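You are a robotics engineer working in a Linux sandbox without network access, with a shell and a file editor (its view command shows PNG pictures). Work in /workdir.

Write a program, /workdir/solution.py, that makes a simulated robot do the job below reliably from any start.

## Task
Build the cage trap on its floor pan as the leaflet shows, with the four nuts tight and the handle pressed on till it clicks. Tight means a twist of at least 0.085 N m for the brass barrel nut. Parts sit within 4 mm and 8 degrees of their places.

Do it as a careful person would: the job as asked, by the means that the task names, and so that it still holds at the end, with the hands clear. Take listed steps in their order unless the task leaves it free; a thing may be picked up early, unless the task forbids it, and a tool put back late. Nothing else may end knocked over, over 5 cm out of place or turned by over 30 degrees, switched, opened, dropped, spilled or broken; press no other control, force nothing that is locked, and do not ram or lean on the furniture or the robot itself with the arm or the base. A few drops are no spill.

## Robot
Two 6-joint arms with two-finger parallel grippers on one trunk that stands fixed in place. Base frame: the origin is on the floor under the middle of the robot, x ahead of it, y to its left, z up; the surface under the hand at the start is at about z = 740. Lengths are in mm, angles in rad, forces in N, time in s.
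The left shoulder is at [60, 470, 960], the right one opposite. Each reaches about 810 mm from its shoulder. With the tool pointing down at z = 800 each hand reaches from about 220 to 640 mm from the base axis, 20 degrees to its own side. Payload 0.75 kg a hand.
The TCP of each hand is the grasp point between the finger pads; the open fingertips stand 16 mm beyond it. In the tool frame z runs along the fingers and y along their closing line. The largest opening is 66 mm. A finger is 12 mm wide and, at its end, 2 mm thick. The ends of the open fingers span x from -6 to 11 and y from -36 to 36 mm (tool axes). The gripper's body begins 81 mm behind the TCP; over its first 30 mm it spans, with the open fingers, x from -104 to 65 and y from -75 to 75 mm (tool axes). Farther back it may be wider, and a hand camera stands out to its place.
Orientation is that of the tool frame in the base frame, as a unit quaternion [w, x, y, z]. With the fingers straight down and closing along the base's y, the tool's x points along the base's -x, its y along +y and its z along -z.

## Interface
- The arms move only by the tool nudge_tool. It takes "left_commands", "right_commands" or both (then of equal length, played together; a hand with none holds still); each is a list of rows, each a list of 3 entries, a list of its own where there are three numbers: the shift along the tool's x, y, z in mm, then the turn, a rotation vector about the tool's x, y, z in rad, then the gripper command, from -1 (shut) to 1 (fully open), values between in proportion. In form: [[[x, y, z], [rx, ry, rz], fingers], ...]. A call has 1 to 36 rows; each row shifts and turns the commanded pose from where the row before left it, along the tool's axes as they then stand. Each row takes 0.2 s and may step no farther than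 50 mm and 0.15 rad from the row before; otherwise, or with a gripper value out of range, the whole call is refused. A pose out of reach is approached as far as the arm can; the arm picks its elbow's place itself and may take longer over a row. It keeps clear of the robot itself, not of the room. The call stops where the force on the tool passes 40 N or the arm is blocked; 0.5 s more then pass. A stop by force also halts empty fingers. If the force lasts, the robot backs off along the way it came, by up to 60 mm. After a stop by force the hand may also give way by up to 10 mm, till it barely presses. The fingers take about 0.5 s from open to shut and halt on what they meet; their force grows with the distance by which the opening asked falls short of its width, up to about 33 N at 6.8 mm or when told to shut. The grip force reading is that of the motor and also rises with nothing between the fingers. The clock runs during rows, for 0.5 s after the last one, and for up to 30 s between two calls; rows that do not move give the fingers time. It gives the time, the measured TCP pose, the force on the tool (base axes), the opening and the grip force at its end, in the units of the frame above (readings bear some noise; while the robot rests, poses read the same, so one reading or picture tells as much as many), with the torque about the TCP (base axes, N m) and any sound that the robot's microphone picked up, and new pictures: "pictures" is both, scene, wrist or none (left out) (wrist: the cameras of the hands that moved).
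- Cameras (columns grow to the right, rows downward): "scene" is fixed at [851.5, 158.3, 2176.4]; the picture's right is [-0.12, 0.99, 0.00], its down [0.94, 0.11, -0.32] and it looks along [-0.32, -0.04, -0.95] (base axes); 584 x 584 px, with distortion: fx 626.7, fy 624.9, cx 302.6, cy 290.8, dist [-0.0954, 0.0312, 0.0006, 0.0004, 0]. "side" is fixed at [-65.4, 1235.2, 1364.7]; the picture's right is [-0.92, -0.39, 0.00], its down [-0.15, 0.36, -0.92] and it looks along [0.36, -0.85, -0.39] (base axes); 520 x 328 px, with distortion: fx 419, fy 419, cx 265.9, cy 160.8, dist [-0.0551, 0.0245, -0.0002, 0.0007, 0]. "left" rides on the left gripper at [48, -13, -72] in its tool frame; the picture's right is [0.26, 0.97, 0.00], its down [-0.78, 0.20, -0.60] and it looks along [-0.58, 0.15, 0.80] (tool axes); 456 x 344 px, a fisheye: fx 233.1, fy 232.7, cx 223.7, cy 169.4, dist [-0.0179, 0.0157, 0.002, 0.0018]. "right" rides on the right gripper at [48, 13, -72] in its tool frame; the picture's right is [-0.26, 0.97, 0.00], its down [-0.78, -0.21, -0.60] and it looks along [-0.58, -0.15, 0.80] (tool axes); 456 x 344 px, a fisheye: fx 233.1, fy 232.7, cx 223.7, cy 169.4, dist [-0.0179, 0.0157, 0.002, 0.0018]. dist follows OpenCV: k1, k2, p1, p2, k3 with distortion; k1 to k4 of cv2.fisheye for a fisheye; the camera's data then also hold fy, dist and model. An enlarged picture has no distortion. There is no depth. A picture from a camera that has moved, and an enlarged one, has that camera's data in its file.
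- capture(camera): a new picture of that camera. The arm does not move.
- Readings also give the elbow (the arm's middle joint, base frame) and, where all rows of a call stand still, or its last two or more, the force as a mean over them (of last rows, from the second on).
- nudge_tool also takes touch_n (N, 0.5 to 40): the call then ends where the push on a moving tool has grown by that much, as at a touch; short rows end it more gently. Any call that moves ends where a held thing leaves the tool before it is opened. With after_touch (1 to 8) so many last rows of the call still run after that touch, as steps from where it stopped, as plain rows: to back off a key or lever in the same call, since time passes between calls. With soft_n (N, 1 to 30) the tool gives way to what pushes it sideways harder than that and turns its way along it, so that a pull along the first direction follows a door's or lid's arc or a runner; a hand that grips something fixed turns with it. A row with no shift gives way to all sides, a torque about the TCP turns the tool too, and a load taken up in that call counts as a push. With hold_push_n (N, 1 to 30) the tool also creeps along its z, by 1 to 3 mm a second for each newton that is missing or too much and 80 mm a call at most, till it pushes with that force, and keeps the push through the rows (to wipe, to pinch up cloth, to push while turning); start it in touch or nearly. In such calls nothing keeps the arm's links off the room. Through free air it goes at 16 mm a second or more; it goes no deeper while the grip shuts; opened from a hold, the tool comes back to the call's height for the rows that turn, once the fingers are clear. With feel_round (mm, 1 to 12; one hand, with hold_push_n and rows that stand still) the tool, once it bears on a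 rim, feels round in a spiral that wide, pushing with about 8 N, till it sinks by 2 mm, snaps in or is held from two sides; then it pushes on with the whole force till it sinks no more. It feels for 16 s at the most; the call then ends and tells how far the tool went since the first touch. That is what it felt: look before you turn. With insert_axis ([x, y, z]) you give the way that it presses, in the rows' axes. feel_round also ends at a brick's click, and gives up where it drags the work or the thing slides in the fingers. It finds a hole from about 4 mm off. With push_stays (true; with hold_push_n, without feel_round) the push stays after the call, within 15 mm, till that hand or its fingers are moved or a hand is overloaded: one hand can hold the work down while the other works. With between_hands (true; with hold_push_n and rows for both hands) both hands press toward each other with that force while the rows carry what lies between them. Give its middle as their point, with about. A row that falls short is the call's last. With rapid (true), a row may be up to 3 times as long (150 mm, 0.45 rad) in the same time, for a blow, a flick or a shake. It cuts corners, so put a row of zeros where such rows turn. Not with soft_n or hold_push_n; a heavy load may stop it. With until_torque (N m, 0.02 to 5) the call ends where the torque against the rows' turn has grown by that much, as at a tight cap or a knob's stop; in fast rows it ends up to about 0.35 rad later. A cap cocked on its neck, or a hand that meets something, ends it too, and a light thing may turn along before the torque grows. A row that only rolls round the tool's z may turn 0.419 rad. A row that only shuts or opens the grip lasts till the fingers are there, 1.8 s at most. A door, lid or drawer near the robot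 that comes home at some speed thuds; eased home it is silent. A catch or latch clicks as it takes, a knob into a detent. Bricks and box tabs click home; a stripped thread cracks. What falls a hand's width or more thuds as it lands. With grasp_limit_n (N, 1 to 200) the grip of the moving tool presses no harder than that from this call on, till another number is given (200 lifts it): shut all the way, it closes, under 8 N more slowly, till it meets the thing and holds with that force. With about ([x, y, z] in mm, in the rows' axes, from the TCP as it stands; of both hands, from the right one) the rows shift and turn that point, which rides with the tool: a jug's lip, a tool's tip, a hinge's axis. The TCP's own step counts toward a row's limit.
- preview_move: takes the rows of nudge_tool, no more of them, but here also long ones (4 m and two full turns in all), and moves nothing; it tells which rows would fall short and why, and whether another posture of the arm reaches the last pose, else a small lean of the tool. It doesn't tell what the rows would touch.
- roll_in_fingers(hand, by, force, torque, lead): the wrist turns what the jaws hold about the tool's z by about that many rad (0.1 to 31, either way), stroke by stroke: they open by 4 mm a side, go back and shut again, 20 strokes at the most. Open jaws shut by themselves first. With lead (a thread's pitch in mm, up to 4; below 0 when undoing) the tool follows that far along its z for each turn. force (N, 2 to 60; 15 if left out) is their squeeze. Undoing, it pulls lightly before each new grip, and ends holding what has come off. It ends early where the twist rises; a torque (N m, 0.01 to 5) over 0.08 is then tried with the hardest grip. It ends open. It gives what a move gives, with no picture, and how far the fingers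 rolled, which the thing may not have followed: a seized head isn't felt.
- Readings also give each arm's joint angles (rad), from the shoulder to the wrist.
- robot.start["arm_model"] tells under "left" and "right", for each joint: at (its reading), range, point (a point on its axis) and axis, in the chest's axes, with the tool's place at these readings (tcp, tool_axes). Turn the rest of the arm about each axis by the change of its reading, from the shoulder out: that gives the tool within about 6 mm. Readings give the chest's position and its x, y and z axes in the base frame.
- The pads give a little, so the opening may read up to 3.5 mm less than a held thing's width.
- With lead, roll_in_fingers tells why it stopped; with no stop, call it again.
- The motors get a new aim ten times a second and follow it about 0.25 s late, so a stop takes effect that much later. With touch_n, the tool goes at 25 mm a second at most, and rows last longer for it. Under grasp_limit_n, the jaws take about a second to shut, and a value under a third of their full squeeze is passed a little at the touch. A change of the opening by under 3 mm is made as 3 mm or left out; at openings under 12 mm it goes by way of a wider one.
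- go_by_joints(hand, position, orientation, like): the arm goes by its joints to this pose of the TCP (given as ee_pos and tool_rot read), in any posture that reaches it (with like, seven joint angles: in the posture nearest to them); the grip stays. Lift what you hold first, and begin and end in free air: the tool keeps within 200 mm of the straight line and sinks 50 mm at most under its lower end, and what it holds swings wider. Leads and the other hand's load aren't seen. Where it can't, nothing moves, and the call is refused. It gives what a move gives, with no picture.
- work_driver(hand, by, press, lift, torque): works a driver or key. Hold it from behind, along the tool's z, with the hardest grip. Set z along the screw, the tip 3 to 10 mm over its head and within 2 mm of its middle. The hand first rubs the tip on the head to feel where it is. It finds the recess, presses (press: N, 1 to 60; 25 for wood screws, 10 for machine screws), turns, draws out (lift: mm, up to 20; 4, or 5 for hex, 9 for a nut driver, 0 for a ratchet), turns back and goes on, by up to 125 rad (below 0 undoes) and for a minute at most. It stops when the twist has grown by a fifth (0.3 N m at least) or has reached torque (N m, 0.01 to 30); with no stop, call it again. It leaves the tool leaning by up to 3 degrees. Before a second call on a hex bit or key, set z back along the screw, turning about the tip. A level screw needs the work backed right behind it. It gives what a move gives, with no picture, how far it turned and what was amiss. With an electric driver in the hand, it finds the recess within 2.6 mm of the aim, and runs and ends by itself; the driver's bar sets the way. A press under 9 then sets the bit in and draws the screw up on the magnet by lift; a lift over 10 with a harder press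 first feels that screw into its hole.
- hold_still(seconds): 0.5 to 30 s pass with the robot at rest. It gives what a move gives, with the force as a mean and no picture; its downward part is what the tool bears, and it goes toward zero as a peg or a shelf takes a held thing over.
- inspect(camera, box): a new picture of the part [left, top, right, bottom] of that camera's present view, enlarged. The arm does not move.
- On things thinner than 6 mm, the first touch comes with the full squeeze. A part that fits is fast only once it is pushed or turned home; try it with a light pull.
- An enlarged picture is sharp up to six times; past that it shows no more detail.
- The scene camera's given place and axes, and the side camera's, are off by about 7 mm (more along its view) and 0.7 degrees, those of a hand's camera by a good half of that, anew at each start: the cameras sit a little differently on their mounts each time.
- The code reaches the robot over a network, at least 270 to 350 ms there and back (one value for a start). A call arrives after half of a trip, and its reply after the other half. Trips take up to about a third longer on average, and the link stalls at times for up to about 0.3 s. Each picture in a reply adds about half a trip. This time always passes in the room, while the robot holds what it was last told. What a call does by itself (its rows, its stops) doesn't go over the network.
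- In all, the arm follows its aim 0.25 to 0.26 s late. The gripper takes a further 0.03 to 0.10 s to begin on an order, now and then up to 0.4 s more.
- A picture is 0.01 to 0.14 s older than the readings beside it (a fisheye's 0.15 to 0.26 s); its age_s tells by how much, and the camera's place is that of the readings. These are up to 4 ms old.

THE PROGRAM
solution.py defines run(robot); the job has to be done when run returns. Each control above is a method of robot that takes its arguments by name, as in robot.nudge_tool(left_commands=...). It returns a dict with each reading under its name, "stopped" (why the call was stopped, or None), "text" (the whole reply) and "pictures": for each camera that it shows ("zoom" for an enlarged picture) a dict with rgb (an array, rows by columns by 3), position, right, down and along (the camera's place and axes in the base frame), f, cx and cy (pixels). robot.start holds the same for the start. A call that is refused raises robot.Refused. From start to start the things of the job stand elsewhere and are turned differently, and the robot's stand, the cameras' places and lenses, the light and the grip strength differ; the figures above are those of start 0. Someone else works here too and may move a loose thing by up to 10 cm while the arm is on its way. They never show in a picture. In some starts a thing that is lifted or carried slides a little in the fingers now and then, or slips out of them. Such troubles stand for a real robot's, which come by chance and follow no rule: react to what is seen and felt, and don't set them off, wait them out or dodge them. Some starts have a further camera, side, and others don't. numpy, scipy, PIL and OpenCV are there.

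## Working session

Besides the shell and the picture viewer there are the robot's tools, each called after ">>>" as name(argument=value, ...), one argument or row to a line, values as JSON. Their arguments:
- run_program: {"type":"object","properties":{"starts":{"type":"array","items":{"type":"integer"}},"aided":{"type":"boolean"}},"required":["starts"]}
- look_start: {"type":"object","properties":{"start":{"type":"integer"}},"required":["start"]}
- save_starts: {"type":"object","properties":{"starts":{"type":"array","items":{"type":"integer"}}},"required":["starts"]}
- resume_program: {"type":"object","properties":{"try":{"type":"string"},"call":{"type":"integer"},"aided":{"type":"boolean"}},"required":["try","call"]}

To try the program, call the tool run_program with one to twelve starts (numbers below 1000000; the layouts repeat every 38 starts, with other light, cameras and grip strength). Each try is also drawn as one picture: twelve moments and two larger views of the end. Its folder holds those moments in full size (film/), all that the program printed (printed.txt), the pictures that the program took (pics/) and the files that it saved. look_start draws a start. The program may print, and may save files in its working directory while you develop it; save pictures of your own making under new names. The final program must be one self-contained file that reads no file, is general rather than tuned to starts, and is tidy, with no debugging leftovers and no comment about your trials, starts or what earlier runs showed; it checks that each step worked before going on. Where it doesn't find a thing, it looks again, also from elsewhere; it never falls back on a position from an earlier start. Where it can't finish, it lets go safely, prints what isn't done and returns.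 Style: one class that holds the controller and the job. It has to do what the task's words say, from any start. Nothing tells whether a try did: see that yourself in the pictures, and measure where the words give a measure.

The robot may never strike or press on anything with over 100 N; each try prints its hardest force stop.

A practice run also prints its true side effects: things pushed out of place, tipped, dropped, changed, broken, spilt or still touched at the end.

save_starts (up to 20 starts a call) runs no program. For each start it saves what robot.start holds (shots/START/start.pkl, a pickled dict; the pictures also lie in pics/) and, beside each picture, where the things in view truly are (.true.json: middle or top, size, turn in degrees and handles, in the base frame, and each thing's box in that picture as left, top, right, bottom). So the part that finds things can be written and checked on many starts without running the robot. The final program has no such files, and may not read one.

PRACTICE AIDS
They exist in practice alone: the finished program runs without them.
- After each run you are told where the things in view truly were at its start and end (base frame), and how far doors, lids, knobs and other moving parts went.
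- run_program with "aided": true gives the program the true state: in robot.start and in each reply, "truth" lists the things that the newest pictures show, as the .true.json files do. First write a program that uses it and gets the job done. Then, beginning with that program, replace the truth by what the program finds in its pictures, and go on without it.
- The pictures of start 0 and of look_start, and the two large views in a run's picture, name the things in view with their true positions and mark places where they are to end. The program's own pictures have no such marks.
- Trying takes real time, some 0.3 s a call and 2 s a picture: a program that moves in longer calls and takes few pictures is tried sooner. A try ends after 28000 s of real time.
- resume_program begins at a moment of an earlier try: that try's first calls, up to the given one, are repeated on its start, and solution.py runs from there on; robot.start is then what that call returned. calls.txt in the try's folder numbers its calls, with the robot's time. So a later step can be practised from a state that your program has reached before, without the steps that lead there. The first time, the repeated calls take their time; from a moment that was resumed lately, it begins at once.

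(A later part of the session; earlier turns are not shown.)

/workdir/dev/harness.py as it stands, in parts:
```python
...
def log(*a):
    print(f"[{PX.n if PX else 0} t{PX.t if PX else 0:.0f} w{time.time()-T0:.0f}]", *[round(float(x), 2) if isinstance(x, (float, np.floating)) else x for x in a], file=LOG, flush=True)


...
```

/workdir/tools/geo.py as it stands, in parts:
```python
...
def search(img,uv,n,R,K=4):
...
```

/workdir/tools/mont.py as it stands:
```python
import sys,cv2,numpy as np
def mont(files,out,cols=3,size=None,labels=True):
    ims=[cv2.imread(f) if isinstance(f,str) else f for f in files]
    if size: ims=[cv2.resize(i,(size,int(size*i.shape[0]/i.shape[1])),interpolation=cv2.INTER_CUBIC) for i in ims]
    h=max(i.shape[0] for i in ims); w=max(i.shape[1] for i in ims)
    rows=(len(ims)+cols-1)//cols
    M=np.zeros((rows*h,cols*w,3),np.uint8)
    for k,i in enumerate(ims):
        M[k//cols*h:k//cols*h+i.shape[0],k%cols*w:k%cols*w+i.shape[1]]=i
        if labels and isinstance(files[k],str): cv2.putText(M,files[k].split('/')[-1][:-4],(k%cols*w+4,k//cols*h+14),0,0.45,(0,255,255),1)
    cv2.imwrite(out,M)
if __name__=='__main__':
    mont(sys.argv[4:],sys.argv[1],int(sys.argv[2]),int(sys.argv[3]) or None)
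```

>>> run_program(
  starts=[68,69,70,71,72,73,74,75],
  aided=true,
)

```text
start 68: the program ran to its end; ended at 556 s after 382 calls; force stops 0; side effects: none; picture: runs/032_start68/film.png
truly, at the start (base frame, mm): yellow treadle middle [325.0, 133.0, 778.0], turned -90.0 degrees; orange bait cup middle [582.0, -55.0, 771.0], turned 25.0 degrees; grooved corner post middle [388.0, -193.0, 810.0], turned -90.0 degrees; grooved corner post middle [388.0, -255.0, 810.0], turned -90.0 degrees; grooved corner post middle [388.0, -317.0, 810.0], turned -90.0 degrees; grooved corner post middle [388.0, -379.0, 810.0], turned -90.0 degrees; long green side panel middle [555.0, 310.0, 808.0], turned -90.0 degrees; long green side panel middle [490.0, 310.0, 808.0], turned -90.0 degrees; green end panel middle [365.0, 395.0, 808.0], turned 0.0 degrees; low grey bait guard middle [365.0, 325.0, 789.0], turned 0.0 degrees; red drop shutter middle [365.0, 252.0, 825.0], turned 0.0 degrees; trap roof middle [515.0, -290.0, 786.0], turned -90.0 degrees; blue trigger lever middle [359.0, 39.0, 766.0], turned 23.0 degrees; brass barrel nut middle [290.0, -335.0, 766.0], turned 177.0 degrees; brass barrel nut middle [428.0, -391.0, 766.0], turned 154.0 degrees; brass barrel nut middle [327.0, -329.0, 766.0], turned -49.0 degrees
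truly, at the end (base frame, mm): yellow treadle middle [325.0, 133.0, 778.0], turned -90.0 degrees; orange bait cup middle [582.0, -55.0, 771.0], turned 25.0 degrees; grooved corner post middle [388.0, -193.0, 810.0], turned -90.0 degrees; grooved corner post middle [388.0, -255.0, 810.0], turned -90.0 degrees; grooved corner post middle [388.0, -317.0, 810.0], turned -90.0 degrees; grooved corner post middle [388.0, -379.0, 810.0], turned -90.0 degrees; long green side panel middle [555.0, 336.0, 817.0], turned 90.0 degrees; long green side panel middle [490.0, 310.0, 808.0], turned -90.0 degrees; green end panel middle [365.0, 395.0, 808.0], turned 0.0 degrees; low grey bait guard middle [364.0, 325.0, 789.0], turned 0.0 degrees; red drop shutter middle [364.0, 255.0, 825.0], turned -180.0 degrees; trap roof middle [515.0, -290.0, 786.0], turned -90.0 degrees; blue trigger lever middle [359.0, 39.0, 766.0], turned 23.0 degrees; brass barrel nut middle [290.0, -335.0, 766.0], turned 177.0 degrees; brass barrel nut middle [428.0, -391.0, 766.0], turned 154.0 degrees; brass barrel nut middle [327.0, -329.0, 766.0], turned -49.0 degrees
guard RECOVERED
Trying again, since the long panel has missed its way in.
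Trying again, since the long panel has missed its way in.
Trying again, since the long panel has missed its way in.
Trying again, since the long panel has missed its way in.
Trying again, since the long panel has missed its way in.
Trying again, since the long panel has missed its way in.
long FAILED limit
shutter RECOVERED

start 69: the program ran to its end; ended at 891 s after 633 calls; force stops 0; side effects: tr side1 is still touched; picture: runs/032_start69/film.png
truly, at the start (base frame, mm): yellow treadle middle [375.0, 132.0, 778.0], turned -90.0 degrees; orange bait cup middle [398.0, 54.0, 771.0], turned 50.0 degrees; grooved corner post middle [438.0, -193.0, 810.0], turned -90.0 degrees; grooved corner post middle [438.0, -255.0, 810.0], turned -90.0 degrees; grooved corner post middle [438.0, -317.0, 810.0], turned -90.0 degrees; grooved corner post middle [438.0, -379.0, 810.0], turned -90.0 degrees; long green side panel middle [605.0, 310.0, 808.0], turned -90.0 degrees; long green side panel middle [540.0, 310.0, 808.0], turned -90.0 degrees; green end panel middle [415.0, 395.0, 808.0], turned 0.0 degrees; low grey bait guard middle [415.0, 325.0, 789.0], turned 0.0 degrees; red drop shutter middle [415.0, 252.0, 825.0], turned 0.0 degrees; trap roof middle [565.0, -290.0, 786.0], turned -90.0 degrees; blue trigger lever middle [299.0, -123.0, 745.0], turned 96.0 degrees; brass barrel nut middle [396.0, -127.0, 766.0], turned 119.0 degrees; brass barrel nut middle [472.0, -338.0, 766.0], turned -72.0 degrees; brass barrel nut middle [392.0, -285.0, 766.0], turned 34.0 degrees
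truly, at the end (base frame, mm): yellow treadle middle [375.0, 132.0, 778.0], turned -90.0 degrees; orange bait cup middle [398.0, 54.0, 771.0], turned 50.0 degrees; grooved corner post middle [438.0, -193.0, 810.0], turned -90.0 degrees; grooved corner post middle [438.0, -255.0, 810.0], turned -90.0 degrees; grooved corner post middle [438.0, -317.0, 810.0], turned -90.0 degrees; grooved corner post middle [438.0, -379.0, 810.0], turned -90.0 degrees; long green side panel middle [679.0, 339.0, 752.0], turned -87.0 degrees; long green side panel middle [421.0, 392.0, 842.0], turned 180.0 degrees; green end panel middle [491.0, 319.0, 790.0], turned -90.0 degrees; low grey bait guard middle [413.0, 326.0, 789.0], turned 0.0 degrees; red drop shutter middle [414.0, 250.0, 825.0], turned 0.0 degrees; trap roof middle [563.0, -290.0, 786.0], turned -90.0 degrees; blue trigger lever middle [299.0, -123.0, 745.0], turned 96.0 degrees; brass barrel nut middle [396.0, -127.0, 766.0], turned 119.0 degrees; brass barrel nut middle [472.0, -338.0, 766.0], turned -72.0 degrees; brass barrel nut middle [392.0, -285.0, 766.0], turned 34.0 degrees
Trying again, since the left hand is held up.
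Trying again, since the left hand is held up.
Trying again, since the long panel has shifted.
Trying again, since the left hand is held up.
Trying again, since the left hand shut to 0.0 mm instead of 3 mm.
Trying again, since the long panel is not where it was.
long FAILED limit
roof RECOVERED
Trying again, since the end panel is not where it was.
Trying again, since the end panel sticks 12 mm above its place.
end FAILED limit

start 70: the program ran to its end; ended at 977 s after 700 calls; force stops 0; side effects: tr door is still touched; picture: runs/032_start70/film.png
truly, at the start (base frame, mm): yellow treadle middle [375.0, 132.0, 778.0], turned -90.0 degrees; orange bait cup middle [375.0, 35.0, 771.0], turned -90.0 degrees; grooved corner post middle [438.0, -193.0, 810.0], turned -90.0 degrees; grooved corner post middle [438.0, -255.0, 810.0], turned -90.0 degrees; grooved corner post middle [438.0, -317.0, 810.0], turned -90.0 degrees; grooved corner post middle [438.0, -379.0, 810.0], turned -90.0 degrees; long green side panel middle [605.0, 310.0, 808.0], turned -90.0 degrees; long green side panel middle [540.0, 310.0, 808.0], turned -90.0 degrees; green end panel middle [415.0, 395.0, 808.0], turned 0.0 degrees; low grey bait guard middle [415.0, 325.0, 789.0], turned 0.0 degrees; red drop shutter middle [415.0, 252.0, 825.0], turned 0.0 degrees; trap roof middle [565.0, -290.0, 786.0], turned -90.0 degrees; blue trigger lever middle [366.0, -213.0, 766.0], turned -144.0 degrees; brass barrel nut middle [324.0, -34.0, 766.0], turned -36.0 degrees; brass barrel nut middle [367.0, -405.0, 766.0], turned -179.0 degrees; brass barrel nut middle [366.0, -274.0, 766.0], turned 139.0 degrees
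truly, at the end (base frame, mm): yellow treadle middle [375.0, 132.0, 778.0], turned -90.0 degrees; orange bait cup middle [375.0, 35.0, 771.0], turned -90.0 degrees; grooved corner post middle [438.0, -193.0, 810.0], turned -90.0 degrees; grooved corner post middle [438.0, -255.0, 810.0], turned -90.0 degrees; grooved corner post middle [438.0, -317.0, 810.0], turned -90.0 degrees; grooved corner post middle [438.0, -379.0, 810.0], turned -90.0 degrees; long green side panel middle [605.0, 310.0, 808.0], turned -90.0 degrees; long green side panel middle [491.0, 330.0, 791.0], turned -90.0 degrees; green end panel middle [396.0, 490.0, 752.0], turned -17.0 degrees; low grey bait guard middle [415.0, 325.0, 789.0], turned 0.0 degrees; red drop shutter middle [49.0, -166.0, 77.0], turned 106.0 degrees; trap roof middle [565.0, -290.0, 786.0], turned -90.0 degrees; blue trigger lever middle [366.0, -213.0, 766.0], turned -144.0 degrees; brass barrel nut middle [324.0, -34.0, 766.0], turned -36.0 degrees; brass barrel nut middle [367.0, -405.0, 766.0], turned -179.0 degrees; brass barrel nut middle [366.0, -274.0, 766.0], turned 139.0 degrees
Trying again, since the long panel is not where it was.
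Trying again, since the left hand shut to 0.0 mm instead of 3 mm.
Trying again, since the left hand shut to 0.0 mm instead of 3 mm.
Trying again, since the left hand shut to 0.0 mm instead of 3 mm.
Trying again, since the left hand shut to 0.0 mm instead of 3 mm.
Trying again, since the left hand shut to 0.0 mm instead of 3 mm.
long FAILED limit
shutter FAILED not found
Trying again, since the left hand shut to 0.0 mm instead of 3 mm.
Trying again, since the end panel is not where it was.
Trying again, since the end panel has shifted.
end FAILED limit

start 71: the program ran to its end; ended at 914 s after 641 calls; force stops 0; side effects: tr guard on the floor; picture: runs/032_start71/film.png
truly, at the start (base frame, mm): yellow treadle middle [375.0, 82.0, 778.0], turned -90.0 degrees; orange bait cup middle [281.0, -11.0, 756.0], turned 84.0 degrees; grooved corner post middle [438.0, -243.0, 810.0], turned -90.0 degrees; grooved corner post middle [438.0, -305.0, 810.0], turned -90.0 degrees; grooved corner post middle [438.0, -367.0, 810.0], turned -90.0 degrees; grooved corner post middle [438.0, -429.0, 810.0], turned -90.0 degrees; long green side panel middle [605.0, 260.0, 808.0], turned -90.0 degrees; long green side panel middle [540.0, 260.0, 808.0], turned -90.0 degrees; green end panel middle [415.0, 345.0, 808.0], turned 0.0 degrees; low grey bait guard middle [415.0, 275.0, 789.0], turned 0.0 degrees; red drop shutter middle [415.0, 202.0, 825.0], turned 0.0 degrees; trap roof middle [565.0, -340.0, 786.0], turned -90.0 degrees; blue trigger lever middle [375.0, -88.0, 766.0], turned -90.0 degrees; brass barrel nut middle [326.0, -180.0, 766.0], turned 131.0 degrees; brass barrel nut middle [406.0, -367.0, 766.0], turned 36.0 degrees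; brass barrel nut middle [471.0, -348.0, 766.0], turned 173.0 degrees
truly, at the end (base frame, mm): yellow treadle middle [368.0, 68.0, 778.0], turned -92.0 degrees; orange bait cup middle [281.0, -11.0, 756.0], turned 84.0 degrees; grooved corner post middle [438.0, -243.0, 810.0], turned -90.0 degrees; grooved corner post middle [438.0, -305.0, 810.0], turned -90.0 degrees; grooved corner post middle [438.0, -367.0, 810.0], turned -90.0 degrees; grooved corner post middle [438.0, -429.0, 810.0], turned -90.0 degrees; long green side panel middle [605.0, 260.0, 808.0], turned -90.0 degrees; long green side panel middle [499.0, 251.0, 775.0], turned -98.0 degrees; green end panel middle [413.0, 343.0, 808.0], turned 0.0 degrees; low grey bait guard middle [508.0, 137.0, 1.0], turned 120.0 degrees; red drop shutter middle [145.0, 168.0, 47.0], turned 42.0 degrees; trap roof middle [565.0, -340.0, 786.0], turned -90.0 degrees; blue trigger lever middle [375.0, -88.0, 766.0], turned -90.0 degrees; brass barrel nut middle [326.0, -180.0, 766.0], turned 131.0 degrees; brass barrel nut middle [406.0, -367.0, 766.0], turned 36.0 degrees; brass barrel nut middle [471.0, -348.0, 766.0], turned 173.0 degrees
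Trying again, since the shutter has shifted.
Trying again, since the shutter has shifted.
Trying again, since the shutter is not where it was.
shutter FAILED not found
Trying again, since the long panel is not where it was.
Trying again, since the long panel is not where it was.
Trying again, since the left hand shut to 0.0 mm instead of 3 mm.
Trying again, since the left hand shut to 0.0 mm instead of 3 mm.
Trying again, since the left hand shut to 0.0 mm instead of 3 mm.
Trying again, since the left arm has no free way.
long FAILED limit
Trying again, since the left hand shut to 0.0 mm instead of 3 mm.
Trying again, since the left hand shut to 0.0 mm instead of 3 mm.
Trying again, since the left hand shut to 0.0 mm instead of 3 mm.
Trying again, since the left hand shut to 0.0 mm instead of 3 mm.
Trying again, since the left hand shut to 0.0 mm instead of 3 mm.
Trying again, since the left hand shut to 0.0 mm instead of 3 mm.
guard FAILED limit

start 72: the program ran to its end; ended at 934 s after 631 calls; force stops 0; side effects: none; picture: runs/032_start72/film.png
truly, at the start (base frame, mm): yellow treadle middle [325.0, 83.0, 778.0], turned -90.0 degrees; orange bait cup middle [589.0, 79.0, 771.0], turned -31.0 degrees; grooved corner post middle [388.0, -243.0, 810.0], turned -90.0 degrees; grooved corner post middle [388.0, -305.0, 810.0], turned -90.0 degrees; grooved corner post middle [388.0, -367.0, 810.0], turned -90.0 degrees; grooved corner post middle [388.0, -429.0, 810.0], turned -90.0 degrees; long green side panel middle [555.0, 260.0, 808.0], turned -90.0 degrees; long green side panel middle [490.0, 260.0, 808.0], turned -90.0 degrees; green end panel middle [365.0, 345.0, 808.0], turned 0.0 degrees; low grey bait guard middle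 [365.0, 275.0, 789.0], turned 0.0 degrees; red drop shutter middle [365.0, 202.0, 825.0], turned 0.0 degrees; trap roof middle [515.0, -340.0, 786.0], turned -90.0 degrees; blue trigger lever middle [579.0, 6.0, 766.0], turned 66.0 degrees; brass barrel nut middle [277.0, -202.0, 766.0], turned 145.0 degrees; brass barrel nut middle [422.0, -464.0, 766.0], turned -136.0 degrees; brass barrel nut middle [310.0, -370.0, 766.0], turned -90.0 degrees
truly, at the end (base frame, mm): yellow treadle middle [325.0, 83.0, 778.0], turned -90.0 degrees; orange bait cup middle [589.0, 79.0, 771.0], turned -31.0 degrees; grooved corner post middle [388.0, -243.0, 810.0], turned -90.0 degrees; grooved corner post middle [388.0, -305.0, 810.0], turned -90.0 degrees; grooved corner post middle [388.0, -367.0, 810.0], turned -90.0 degrees; grooved corner post middle [388.0, -429.0, 810.0], turned -90.0 degrees; long green side panel middle [559.0, 247.0, 816.0], turned -90.0 degrees; long green side panel middle [529.0, 210.0, 800.0], turned -90.0 degrees; green end panel middle [461.0, 263.0, 771.0], turned -90.0 degrees; low grey bait guard middle [366.0, 275.0, 789.0], turned -180.0 degrees; red drop shutter middle [365.0, 202.0, 825.0], turned 0.0 degrees; trap roof middle [515.0, -340.0, 786.0], turned -90.0 degrees; blue trigger lever middle [579.0, 6.0, 766.0], turned 66.0 degrees; brass barrel nut middle [277.0, -202.0, 766.0], turned 145.0 degrees; brass barrel nut middle [422.0, -464.0, 766.0], turned -136.0 degrees; brass barrel nut middle [310.0, -370.0, 766.0], turned -90.0 degrees
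end FAILED not found
Trying again, since the bait guard has shifted.
Trying again, since the bait guard has shifted.
Trying again, since the left hand shut to 0.0 mm instead of 3 mm.
Trying again, since the bait guard has shifted.
guard RECOVERED
Trying again, since the left hand shut to 9.7 mm instead of 3 mm.
Trying again, since the left hand shut to 9.1 mm instead of 3 mm.
Trying again, since the left hand shut to 8.6 mm instead of 3 mm.
Trying again, since the left hand shut to 0.0 mm instead of 3 mm.
Trying again, since the left arm was stopped: stopped in row 4 (left hand): the held thing left the tool; the commanded pose is now the measured one.
Trying again, since the long panel has shifted.
long FAILED limit

start 73: the program ran to its end; ended at 479 s after 330 calls; force stops 0; side effects: tr door on the floor; picture: runs/032_start73/film.png
truly, at the start (base frame, mm): yellow treadle middle [375.0, 132.0, 778.0], turned -90.0 degrees; orange bait cup middle [301.0, -249.0, 760.0], turned 176.0 degrees; grooved corner post middle [438.0, -193.0, 810.0], turned -90.0 degrees; grooved corner post middle [438.0, -255.0, 810.0], turned -90.0 degrees; grooved corner post middle [438.0, -317.0, 810.0], turned -90.0 degrees; grooved corner post middle [438.0, -379.0, 810.0], turned -90.0 degrees; long green side panel middle [605.0, 310.0, 808.0], turned -90.0 degrees; long green side panel middle [540.0, 310.0, 808.0], turned -90.0 degrees; green end panel middle [415.0, 395.0, 808.0], turned 0.0 degrees; low grey bait guard middle [415.0, 325.0, 789.0], turned 0.0 degrees; red drop shutter middle [415.0, 252.0, 825.0], turned 0.0 degrees; trap roof middle [565.0, -290.0, 786.0], turned -90.0 degrees; blue trigger lever middle [355.0, 41.0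, 766.0], turned -21.0 degrees; brass barrel nut middle [306.0, -296.0, 746.0], turned -88.0 degrees; brass barrel nut middle [369.0, -256.0, 766.0], turned -40.0 degrees; brass barrel nut middle [347.0, -381.0, 766.0], turned 85.0 degrees
truly, at the end (base frame, mm): yellow treadle middle [376.0, 131.0, 778.0], turned -88.0 degrees; orange bait cup middle [301.0, -249.0, 760.0], turned 176.0 degrees; grooved corner post middle [438.0, -193.0, 810.0], turned -90.0 degrees; grooved corner post middle [438.0, -255.0, 810.0], turned -90.0 degrees; grooved corner post middle [438.0, -317.0, 810.0], turned -90.0 degrees; grooved corner post middle [438.0, -379.0, 810.0], turned -90.0 degrees; long green side panel middle [605.0, 310.0, 808.0], turned -90.0 degrees; long green side panel middle [539.0, 310.0, 808.0], turned -90.0 degrees; green end panel middle [415.0, 395.0, 808.0], turned 0.0 degrees; low grey bait guard middle [494.0, 310.0, 768.0], turned -116.0 degrees; red drop shutter middle [468.0, -42.0, 1.0], turned -80.0 degrees; trap roof middle [565.0, -290.0, 786.0], turned -90.0 degrees; blue trigger lever middle [355.0, 41.0, 766.0], turned -21.0 degrees; brass barrel nut middle [306.0, -296.0, 746.0], turned -88.0 degrees; brass barrel nut middle [369.0, -256.0, 766.0], turned -41.0 degrees; brass barrel nut middle [347.0, -381.0, 766.0], turned 85.0 degrees
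Trying again, since the left hand shut to 0.0 mm instead of 3 mm.
Trying again, since the left hand shut to 0.0 mm instead of 3 mm.
Trying again, since the left hand shut to 0.0 mm instead of 3 mm.
Trying again, since the left hand shut to 0.0 mm instead of 3 mm.
Trying again, since the bait guard has shifted.
Trying again, since the left hand shut to 0.0 mm instead of 3 mm.
guard FAILED limit
Trying again, since the left arm does not reach.
long RECOVERED
shutter FAILED not found

start 74: the program ran to its end; ended at 717 s after 478 calls; force stops 0; side effects: tr side1 on the floor; tr door on the floor; picture: runs/032_start74/film.png
truly, at the start (base frame, mm): yellow treadle middle [375.0, 132.0, 778.0], turned -90.0 degrees; orange bait cup middle [287.0, -12.0, 756.0], turned -86.0 degrees; grooved corner post middle [438.0, -193.0, 810.0], turned -90.0 degrees; grooved corner post middle [438.0, -255.0, 810.0], turned -90.0 degrees; grooved corner post middle [438.0, -317.0, 810.0], turned -90.0 degrees; grooved corner post middle [438.0, -379.0, 810.0], turned -90.0 degrees; long green side panel middle [605.0, 310.0, 808.0], turned -90.0 degrees; long green side panel middle [540.0, 310.0, 808.0], turned -90.0 degrees; green end panel middle [415.0, 395.0, 808.0], turned 0.0 degrees; low grey bait guard middle [415.0, 325.0, 789.0], turned 0.0 degrees; red drop shutter middle [415.0, 252.0, 825.0], turned 0.0 degrees; trap roof middle [565.0, -290.0, 786.0], turned -90.0 degrees; blue trigger lever middle [641.0, 51.0, 766.0], turned -46.0 degrees; brass barrel nut middle [321.0, -219.0, 766.0], turned 46.0 degrees; brass barrel nut middle [399.0, -335.0, 766.0], turned -88.0 degrees; brass barrel nut middle [354.0, -290.0, 766.0],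 turned 134.0 degrees
truly, at the end (base frame, mm): yellow treadle middle [375.0, 133.0, 778.0], turned -90.0 degrees; orange bait cup middle [287.0, -12.0, 756.0], turned -86.0 degrees; grooved corner post middle [438.0, -193.0, 810.0], turned -90.0 degrees; grooved corner post middle [438.0, -255.0, 810.0], turned -90.0 degrees; grooved corner post middle [438.0, -317.0, 810.0], turned -90.0 degrees; grooved corner post middle [438.0, -379.0, 810.0], turned -90.0 degrees; long green side panel middle [605.0, 310.0, 808.0], turned -90.0 degrees; long green side panel middle [4.0, 364.0, 1.0], turned 2.0 degrees; green end panel middle [468.0, 378.0, 774.0], turned -108.0 degrees; low grey bait guard middle [413.0, 325.0, 789.0], turned 0.0 degrees; red drop shutter middle [-424.0, 14.0, 1.0], turned 49.0 degrees; trap roof middle [564.0, -290.0, 786.0], turned 90.0 degrees; blue trigger lever middle [641.0, 51.0, 766.0], turned -46.0 degrees; brass barrel nut middle [321.0, -219.0, 766.0], turned 46.0 degrees; brass barrel nut middle [399.0, -335.0, 766.0], turned -88.0 degrees; brass barrel nut middle [354.0, -290.0, 766.0], turned 134.0 degrees
Trying again, since the left hand shut to 0.0 mm instead of 3 mm.
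long RECOVERED
Trying again, since the right hand shut to 0.0 mm instead of 16 mm.
Trying again, since the right hand shut to 0.0 mm instead of 16 mm.
roof RECOVERED
Trying again, since the left hand is held up.
Trying again, since the left hand is held up.
Trying again, since the left hand is held up.
Trying again, since the left hand is held up.
Trying again, since the left hand is held up.
Trying again, since the left hand is held up.
end FAILED limit

start 75: the program ran to its end; ended at 886 s after 601 calls; force stops 0; side effects: tr side1 is still touched; picture: runs/032_start75/film.png
truly, at the start (base frame, mm): yellow treadle middle [425.0, 32.0, 778.0], turned -90.0 degrees; orange bait cup middle [470.0, -164.0, 771.0], turned 98.0 degrees; grooved corner post middle [488.0, -293.0, 810.0], turned -90.0 degrees; grooved corner post middle [488.0, -355.0, 810.0], turned -90.0 degrees; grooved corner post middle [488.0, -417.0, 810.0], turned -90.0 degrees; grooved corner post middle [488.0, -479.0, 810.0], turned -90.0 degrees; long green side panel middle [655.0, 210.0, 808.0], turned -90.0 degrees; long green side panel middle [590.0, 210.0, 808.0], turned -90.0 degrees; green end panel middle [465.0, 295.0, 808.0], turned 0.0 degrees; low grey bait guard middle [465.0, 225.0, 789.0], turned 0.0 degrees; red drop shutter middle [465.0, 152.0, 825.0], turned 0.0 degrees; trap roof middle [615.0, -390.0, 786.0], turned -90.0 degrees; blue trigger lever middle [365.0, -122.0, 766.0], turned -137.0 degrees; brass barrel nut middle [435.0, -330.0, 766.0], turned 116.0 degrees; brass barrel nut middle [525.0, -397.0, 766.0], turned -117.0 degrees; brass barrel nut middle [429.0, -443.0, 766.0], turned 165.0 degrees
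truly, at the end (base frame, mm): yellow treadle middle [417.0, 26.0, 778.0], turned -79.0 degrees; orange bait cup middle [470.0, -164.0, 771.0], turned 98.0 degrees; grooved corner post middle [488.0, -293.0, 810.0], turned -90.0 degrees; grooved corner post middle [488.0, -355.0, 810.0], turned -90.0 degrees; grooved corner post middle [488.0, -417.0, 810.0], turned -90.0 degrees; grooved corner post middle [488.0, -479.0, 810.0], turned -90.0 degrees; long green side panel middle [692.0, 215.0, 763.0], turned -90.0 degrees; long green side panel middle [35.0, 184.0, 74.0], turned -11.0 degrees; green end panel middle [447.0, 304.0, 775.0], turned -101.0 degrees; low grey bait guard middle [463.0, 225.0, 796.0], turned -1.0 degrees; red drop shutter middle [474.0, 78.0, 776.0], turned 47.0 degrees; trap roof middle [615.0, -390.0, 786.0], turned -90.0 degrees; blue trigger lever middle [365.0, -122.0, 766.0], turned -137.0 degrees; brass barrel nut middle [435.0, -330.0, 766.0], turned 116.0 degrees; brass barrel nut middle [525.0, -397.0, 766.0], turned -117.0 degrees; brass barrel nut middle [429.0, -443.0, 766.0], turned 165.0 degrees
Trying again, since the left hand shut to 0.0 mm instead of 3 mm.
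Trying again, since the long panel has shifted.
Trying again, since the long panel has shifted.
Trying again, since the long panel has shifted.
Trying again, since the left hand shut to 0.0 mm instead of 3 mm.
Trying again, since the left hand shut to 0.0 mm instead of 3 mm.
long FAILED limit
Trying again, since the left hand shut to 0.0 mm instead of 40 mm.
Trying again, since the left hand shut to 0.0 mm instead of 40 mm.
Trying again, since the left hand shut to 0.0 mm instead of 40 mm.
Trying again, since the shutter is not where it was.
Trying again, since the left hand shut to 0.0 mm instead of 40 mm.
Trying again, since the left hand shut to 0.0 mm instead of 40 mm.
shutter FAILED limit
Trying again, since the end panel has shifted.
Trying again, since the end panel has shifted.
Trying again, since the left arm was stopped: stopped in row 12 (left hand): the held thing left the tool; the commanded pose is now the measured one.
Trying again, since the end panel has shifted.
Trying again, since the end panel has shifted.
Trying again, since the end panel has shifted.
end FAILED limit
```

```bash
cd /workdir && cat > tools/stat.py <<'E'
import re,glob,numpy as np,collections,sys
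D=collections.defaultdict(list)
for f in sum((glob.glob(f'/workdir/runs/{r}_*/log.txt') for r in sys.argv[1:]),[]):
    for l in open(f):
        m=re.search(r'observe (\S+) (.*) True match ([\d. ]+) (\d+) step.* at \[(.*)\] true \[(.*)\]',l)
        if not m or m[1]=='observe': continue
        e=np.linalg.norm(np.array(m[5].split(),float)-np.array(m[6].split(),float))
        D[m[2],m[1],'ok' if e<4 else 'off' if e<15 else 'BAD'].append(max(map(float,m[3].split())))
for n,w in sorted({k[:2] for k in D}):
    print(f'{n:12s}{w:10s}',' | '.join(f"{c} n={len(D[n,w,c])} {np.percentile(D[n,w,c],[0,10,50,90,100]).round(2)}" for c in('ok','off','BAD') if D[n,w,c]))
E
mv tools/stat.py tools/mstat.py; python3 tools/mstat.py 026 027 028 029 032
```

```text
bait cup    <genexpr>  ok n=24 [0.61 0.67 0.76 0.84 0.86]
bait cup    confirm    ok n=30 [0.59 0.67 0.78 0.84 0.85]
bait cup    gauge      ok n=35 [0.58 0.69 0.74 0.79 0.84] | off n=1 [0.56 0.56 0.56 0.56 0.56]
bait cup    locate     ok n=6 [0.74 0.74 0.8  0.84 0.85]
bait guard  <genexpr>  ok n=30 [0.48 0.56 0.67 0.73 0.76] | BAD n=16 [0.41 0.44 0.48 0.72 0.75]
bait guard  confirm    ok n=25 [0.61 0.66 0.74 0.78 0.8 ] | BAD n=4 [0.41 0.44 0.52 0.7  0.77]
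bait guard  gauge      ok n=56 [0.62 0.66 0.73 0.78 0.8 ] | off n=2 [0.68 0.69 0.71 0.73 0.74]
bait guard  locate     ok n=4 [0.64 0.66 0.74 0.76 0.76]
corner post <genexpr>  ok n=92 [0.46 0.52 0.6  0.67 0.71]
corner post confirm    ok n=116 [0.52 0.58 0.65 0.71 0.76] | off n=1 [0.59 0.59 0.59 0.59 0.59]
corner post gauge      ok n=231 [0.42 0.61 0.68 0.74 0.79] | off n=2 [0.52 0.54 0.64 0.73 0.75]
corner post locate     ok n=27 [0.49 0.57 0.61 0.66 0.7 ]
end panel   <genexpr>  ok n=24 [0.6  0.66 0.72 0.76 0.79] | off n=2 [0.63 0.63 0.64 0.65 0.65] | BAD n=7 [0.42 0.43 0.63 0.67 0.7 ]
end panel   confirm    ok n=22 [0.74 0.77 0.8  0.82 0.82] | BAD n=1 [0.68 0.68 0.68 0.68 0.68]
end panel   gauge      ok n=50 [0.56 0.7  0.74 0.77 0.78] | off n=9 [0.54 0.56 0.58 0.59 0.6 ] | BAD n=6 [0.61 0.61 0.64 0.66 0.67]
end panel   locate     ok n=4 [0.69 0.7  0.72 0.76 0.77]
lever       <genexpr>  ok n=31 [0.41 0.44 0.49 0.61 0.69] | off n=1 [0.5 0.5 0.5 0.5 0.5]
lever       confirm    ok n=33 [0.37 0.43 0.49 0.6  0.64] | off n=2 [0.44 0.44 0.44 0.45 0.45]
lever       gauge      ok n=106 [0.37 0.42 0.48 0.6  0.74] | off n=8 [0.44 0.45 0.59 0.76 0.77] | BAD n=2 [0.47 0.48 0.51 0.54 0.55]
lever       locate     ok n=6 [0.49 0.49 0.52 0.6  0.62] | off n=2 [0.33 0.36 0.5  0.64 0.68] | BAD n=1 [0.57 0.57 0.57 0.57 0.57]
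long panel  <genexpr>  ok n=72 [0.65 0.67 0.72 0.76 0.8 ] | off n=2 [0.72 0.72 0.74 0.76 0.76] | BAD n=18 [0.46 0.49 0.6  0.69 0.71]
long panel  confirm    ok n=47 [0.63 0.75 0.79 0.82 0.84] | BAD n=3 [0.56 0.56 0.56 0.6  0.61]
long panel  gauge      ok n=113 [0.68 0.75 0.8  0.82 0.83] | off n=3 [0.78 0.78 0.79 0.81 0.81] | BAD n=19 [0.58 0.6  0.63 0.65 0.66]
long panel  locate     ok n=8 [0.67 0.7  0.76 0.8  0.81]
nut         <genexpr>  ok n=60 [0.5  0.56 0.63 0.7  0.73] | BAD n=17 [0.54 0.58 0.63 0.68 0.69]
nut         confirm    ok n=70 [0.5  0.57 0.64 0.69 0.7 ] | BAD n=21 [0.59 0.6  0.64 0.67 0.68]
nut         gauge      ok n=106 [0.47 0.57 0.63 0.68 0.7 ] | off n=1 [0.64 0.64 0.64 0.64 0.64] | BAD n=36 [0.54 0.58 0.62 0.68 0.73]
nut         locate     ok n=12 [0.54 0.56 0.61 0.66 0.68] | BAD n=5 [0.57 0.57 0.58 0.63 0.64]
nut         measure    ok n=280 [0.42 0.52 0.62 0.67 0.72] | off n=2 [0.48 0.49 0.54 0.6  0.61] | BAD n=86 [0.42 0.52 0.6  0.65 0.68]
roof        <genexpr>  ok n=25 [0.59 0.63 0.75 0.79 0.8 ]
roof        confirm    ok n=24 [0.57 0.67 0.72 0.73 0.76]
roof        gauge      ok n=49 [0.53 0.66 0.71 0.74 0.75]
roof        locate     ok n=4 [0.73 0.73 0.74 0.77 0.77]
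shutter     <genexpr>  ok n=29 [0.59 0.66 0.72 0.78 0.8 ] | BAD n=7 [0.44 0.49 0.56 0.56 0.56]
shutter     confirm    ok n=21 [0.63 0.75 0.77 0.8  0.82] | off n=1 [0.58 0.58 0.58 0.58 0.58] | BAD n=1 [0.52 0.52 0.52 0.52 0.52]
shutter     gauge      ok n=76 [0.65 0.73 0.78 0.81 0.82]
shutter     locate     ok n=3 [0.77 0.78 0.8  0.82 0.82] | off n=1 [0.58 0.58 0.58 0.58 0.58]
treadle     <genexpr>  ok n=19 [0.69 0.72 0.8  0.81 0.83]
treadle     confirm    ok n=23 [0.53 0.72 0.77 0.81 0.81]
treadle     gauge      ok n=28 [0.57 0.65 0.74 0.78 0.8 ]
treadle     locate     ok n=4 [0.78 0.79 0.82 0.83 0.83]
```

```bash
cd /workdir/tools && cat > t_bad.py <<'E'
import re,glob,numpy as np,cv2
from mont import mont
ims=[]
for d in sorted(glob.glob('/workdir/runs/032_*')):
    first=True
    for l in open(d+'/log.txt'):
        if '=====' in l: first=True; name=l.split()[-1]; surv=0; drop=False
        if 'DROP at' in l: drop=True
        if 'saved drop' in l: surv=1
        m=re.search(r'\[(\d+) .*observe (\S+) (.*) (True|False) match ([\d. ]+) (\d+) step.* at \[(.*)\] true \[(.*)\]',l)
        if not m or m[2]=='observe' or not drop or (m[2]=='confirm' and m[4]=='False'): continue
        a,t=np.array(m[7].split(),float),np.array(m[8].split(),float)
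        if first:
            first=False; print(d[-2:],name,m[1],'survey' if surv else 'haunt',m[2],m[4],m[5],a,t)
            if np.linalg.norm(a-t)>8:
                im=cv2.imread(sorted(glob.glob(f'{d}/dbg/{int(m[1]):04d}_*'))[-1]); im=np.hstack([im[:,:456],im[:,-456:]]); im=cv2.resize(im,(520,260),interpolation=cv2.INTER_AREA); cv2.putText(im,f'{d[-2:]} {name}',(4,250),0,.6,(0,255,255),2); ims.append(im)
mont(ims,'/workdir/v/a.png',3)
E
python3 t_bad.py
```

```text
Traceback (most recent call last):
  File "/workdir/tools/t_bad.py", line 17, in <module>
    mont(ims,'/workdir/v/a.png',3)
    ~~~~^^^^^^^^^^^^^^^^^^^^^^^^^^
  File "/workdir/tools/mont.py", line 5, in mont
    h=max(i.shape[0] for i in ims); w=max(i.shape[1] for i in ims)
ValueError: max() iterable argument is empty
```

View /workdir/v/a.png

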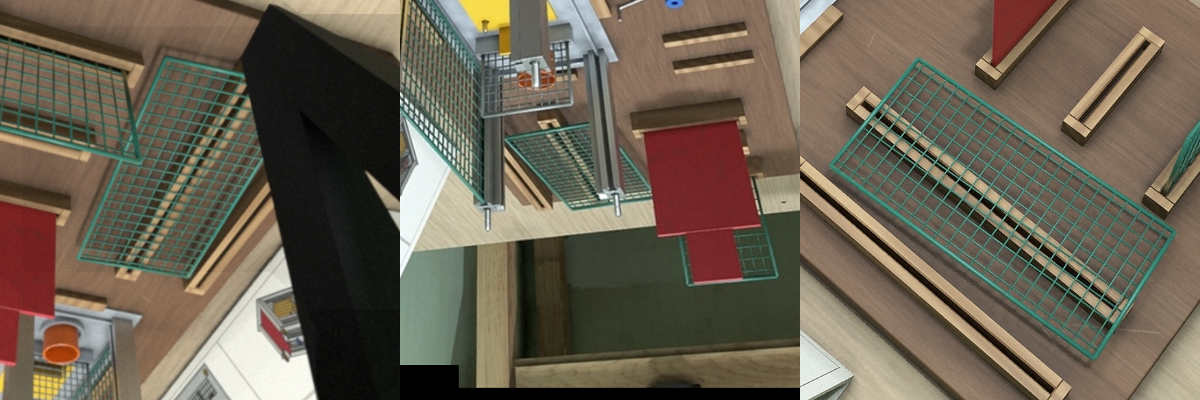

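```bash
cd /workdir && wc -l src/*.py && ls runs | tail -12 && free -m
```

```text
   228 src/a_head.py
   352 src/b_kit.py
   322 src/c_motion.py
   203 src/d_vision.py
    67 src/e_calib.py
   226 src/f_find.py
   201 src/g_plan.py
   447 src/h_job.py
  2046 total
029_start36
029_start37
030_start30
031_start30
032_start68
032_start69
032_start70
032_start71
032_start72
032_start73
032_start74
032_start75
               total        used        free      shared  buff/cache   available
Mem:            3984         406        3542          13         314        3578
Swap:              0           0           0
```

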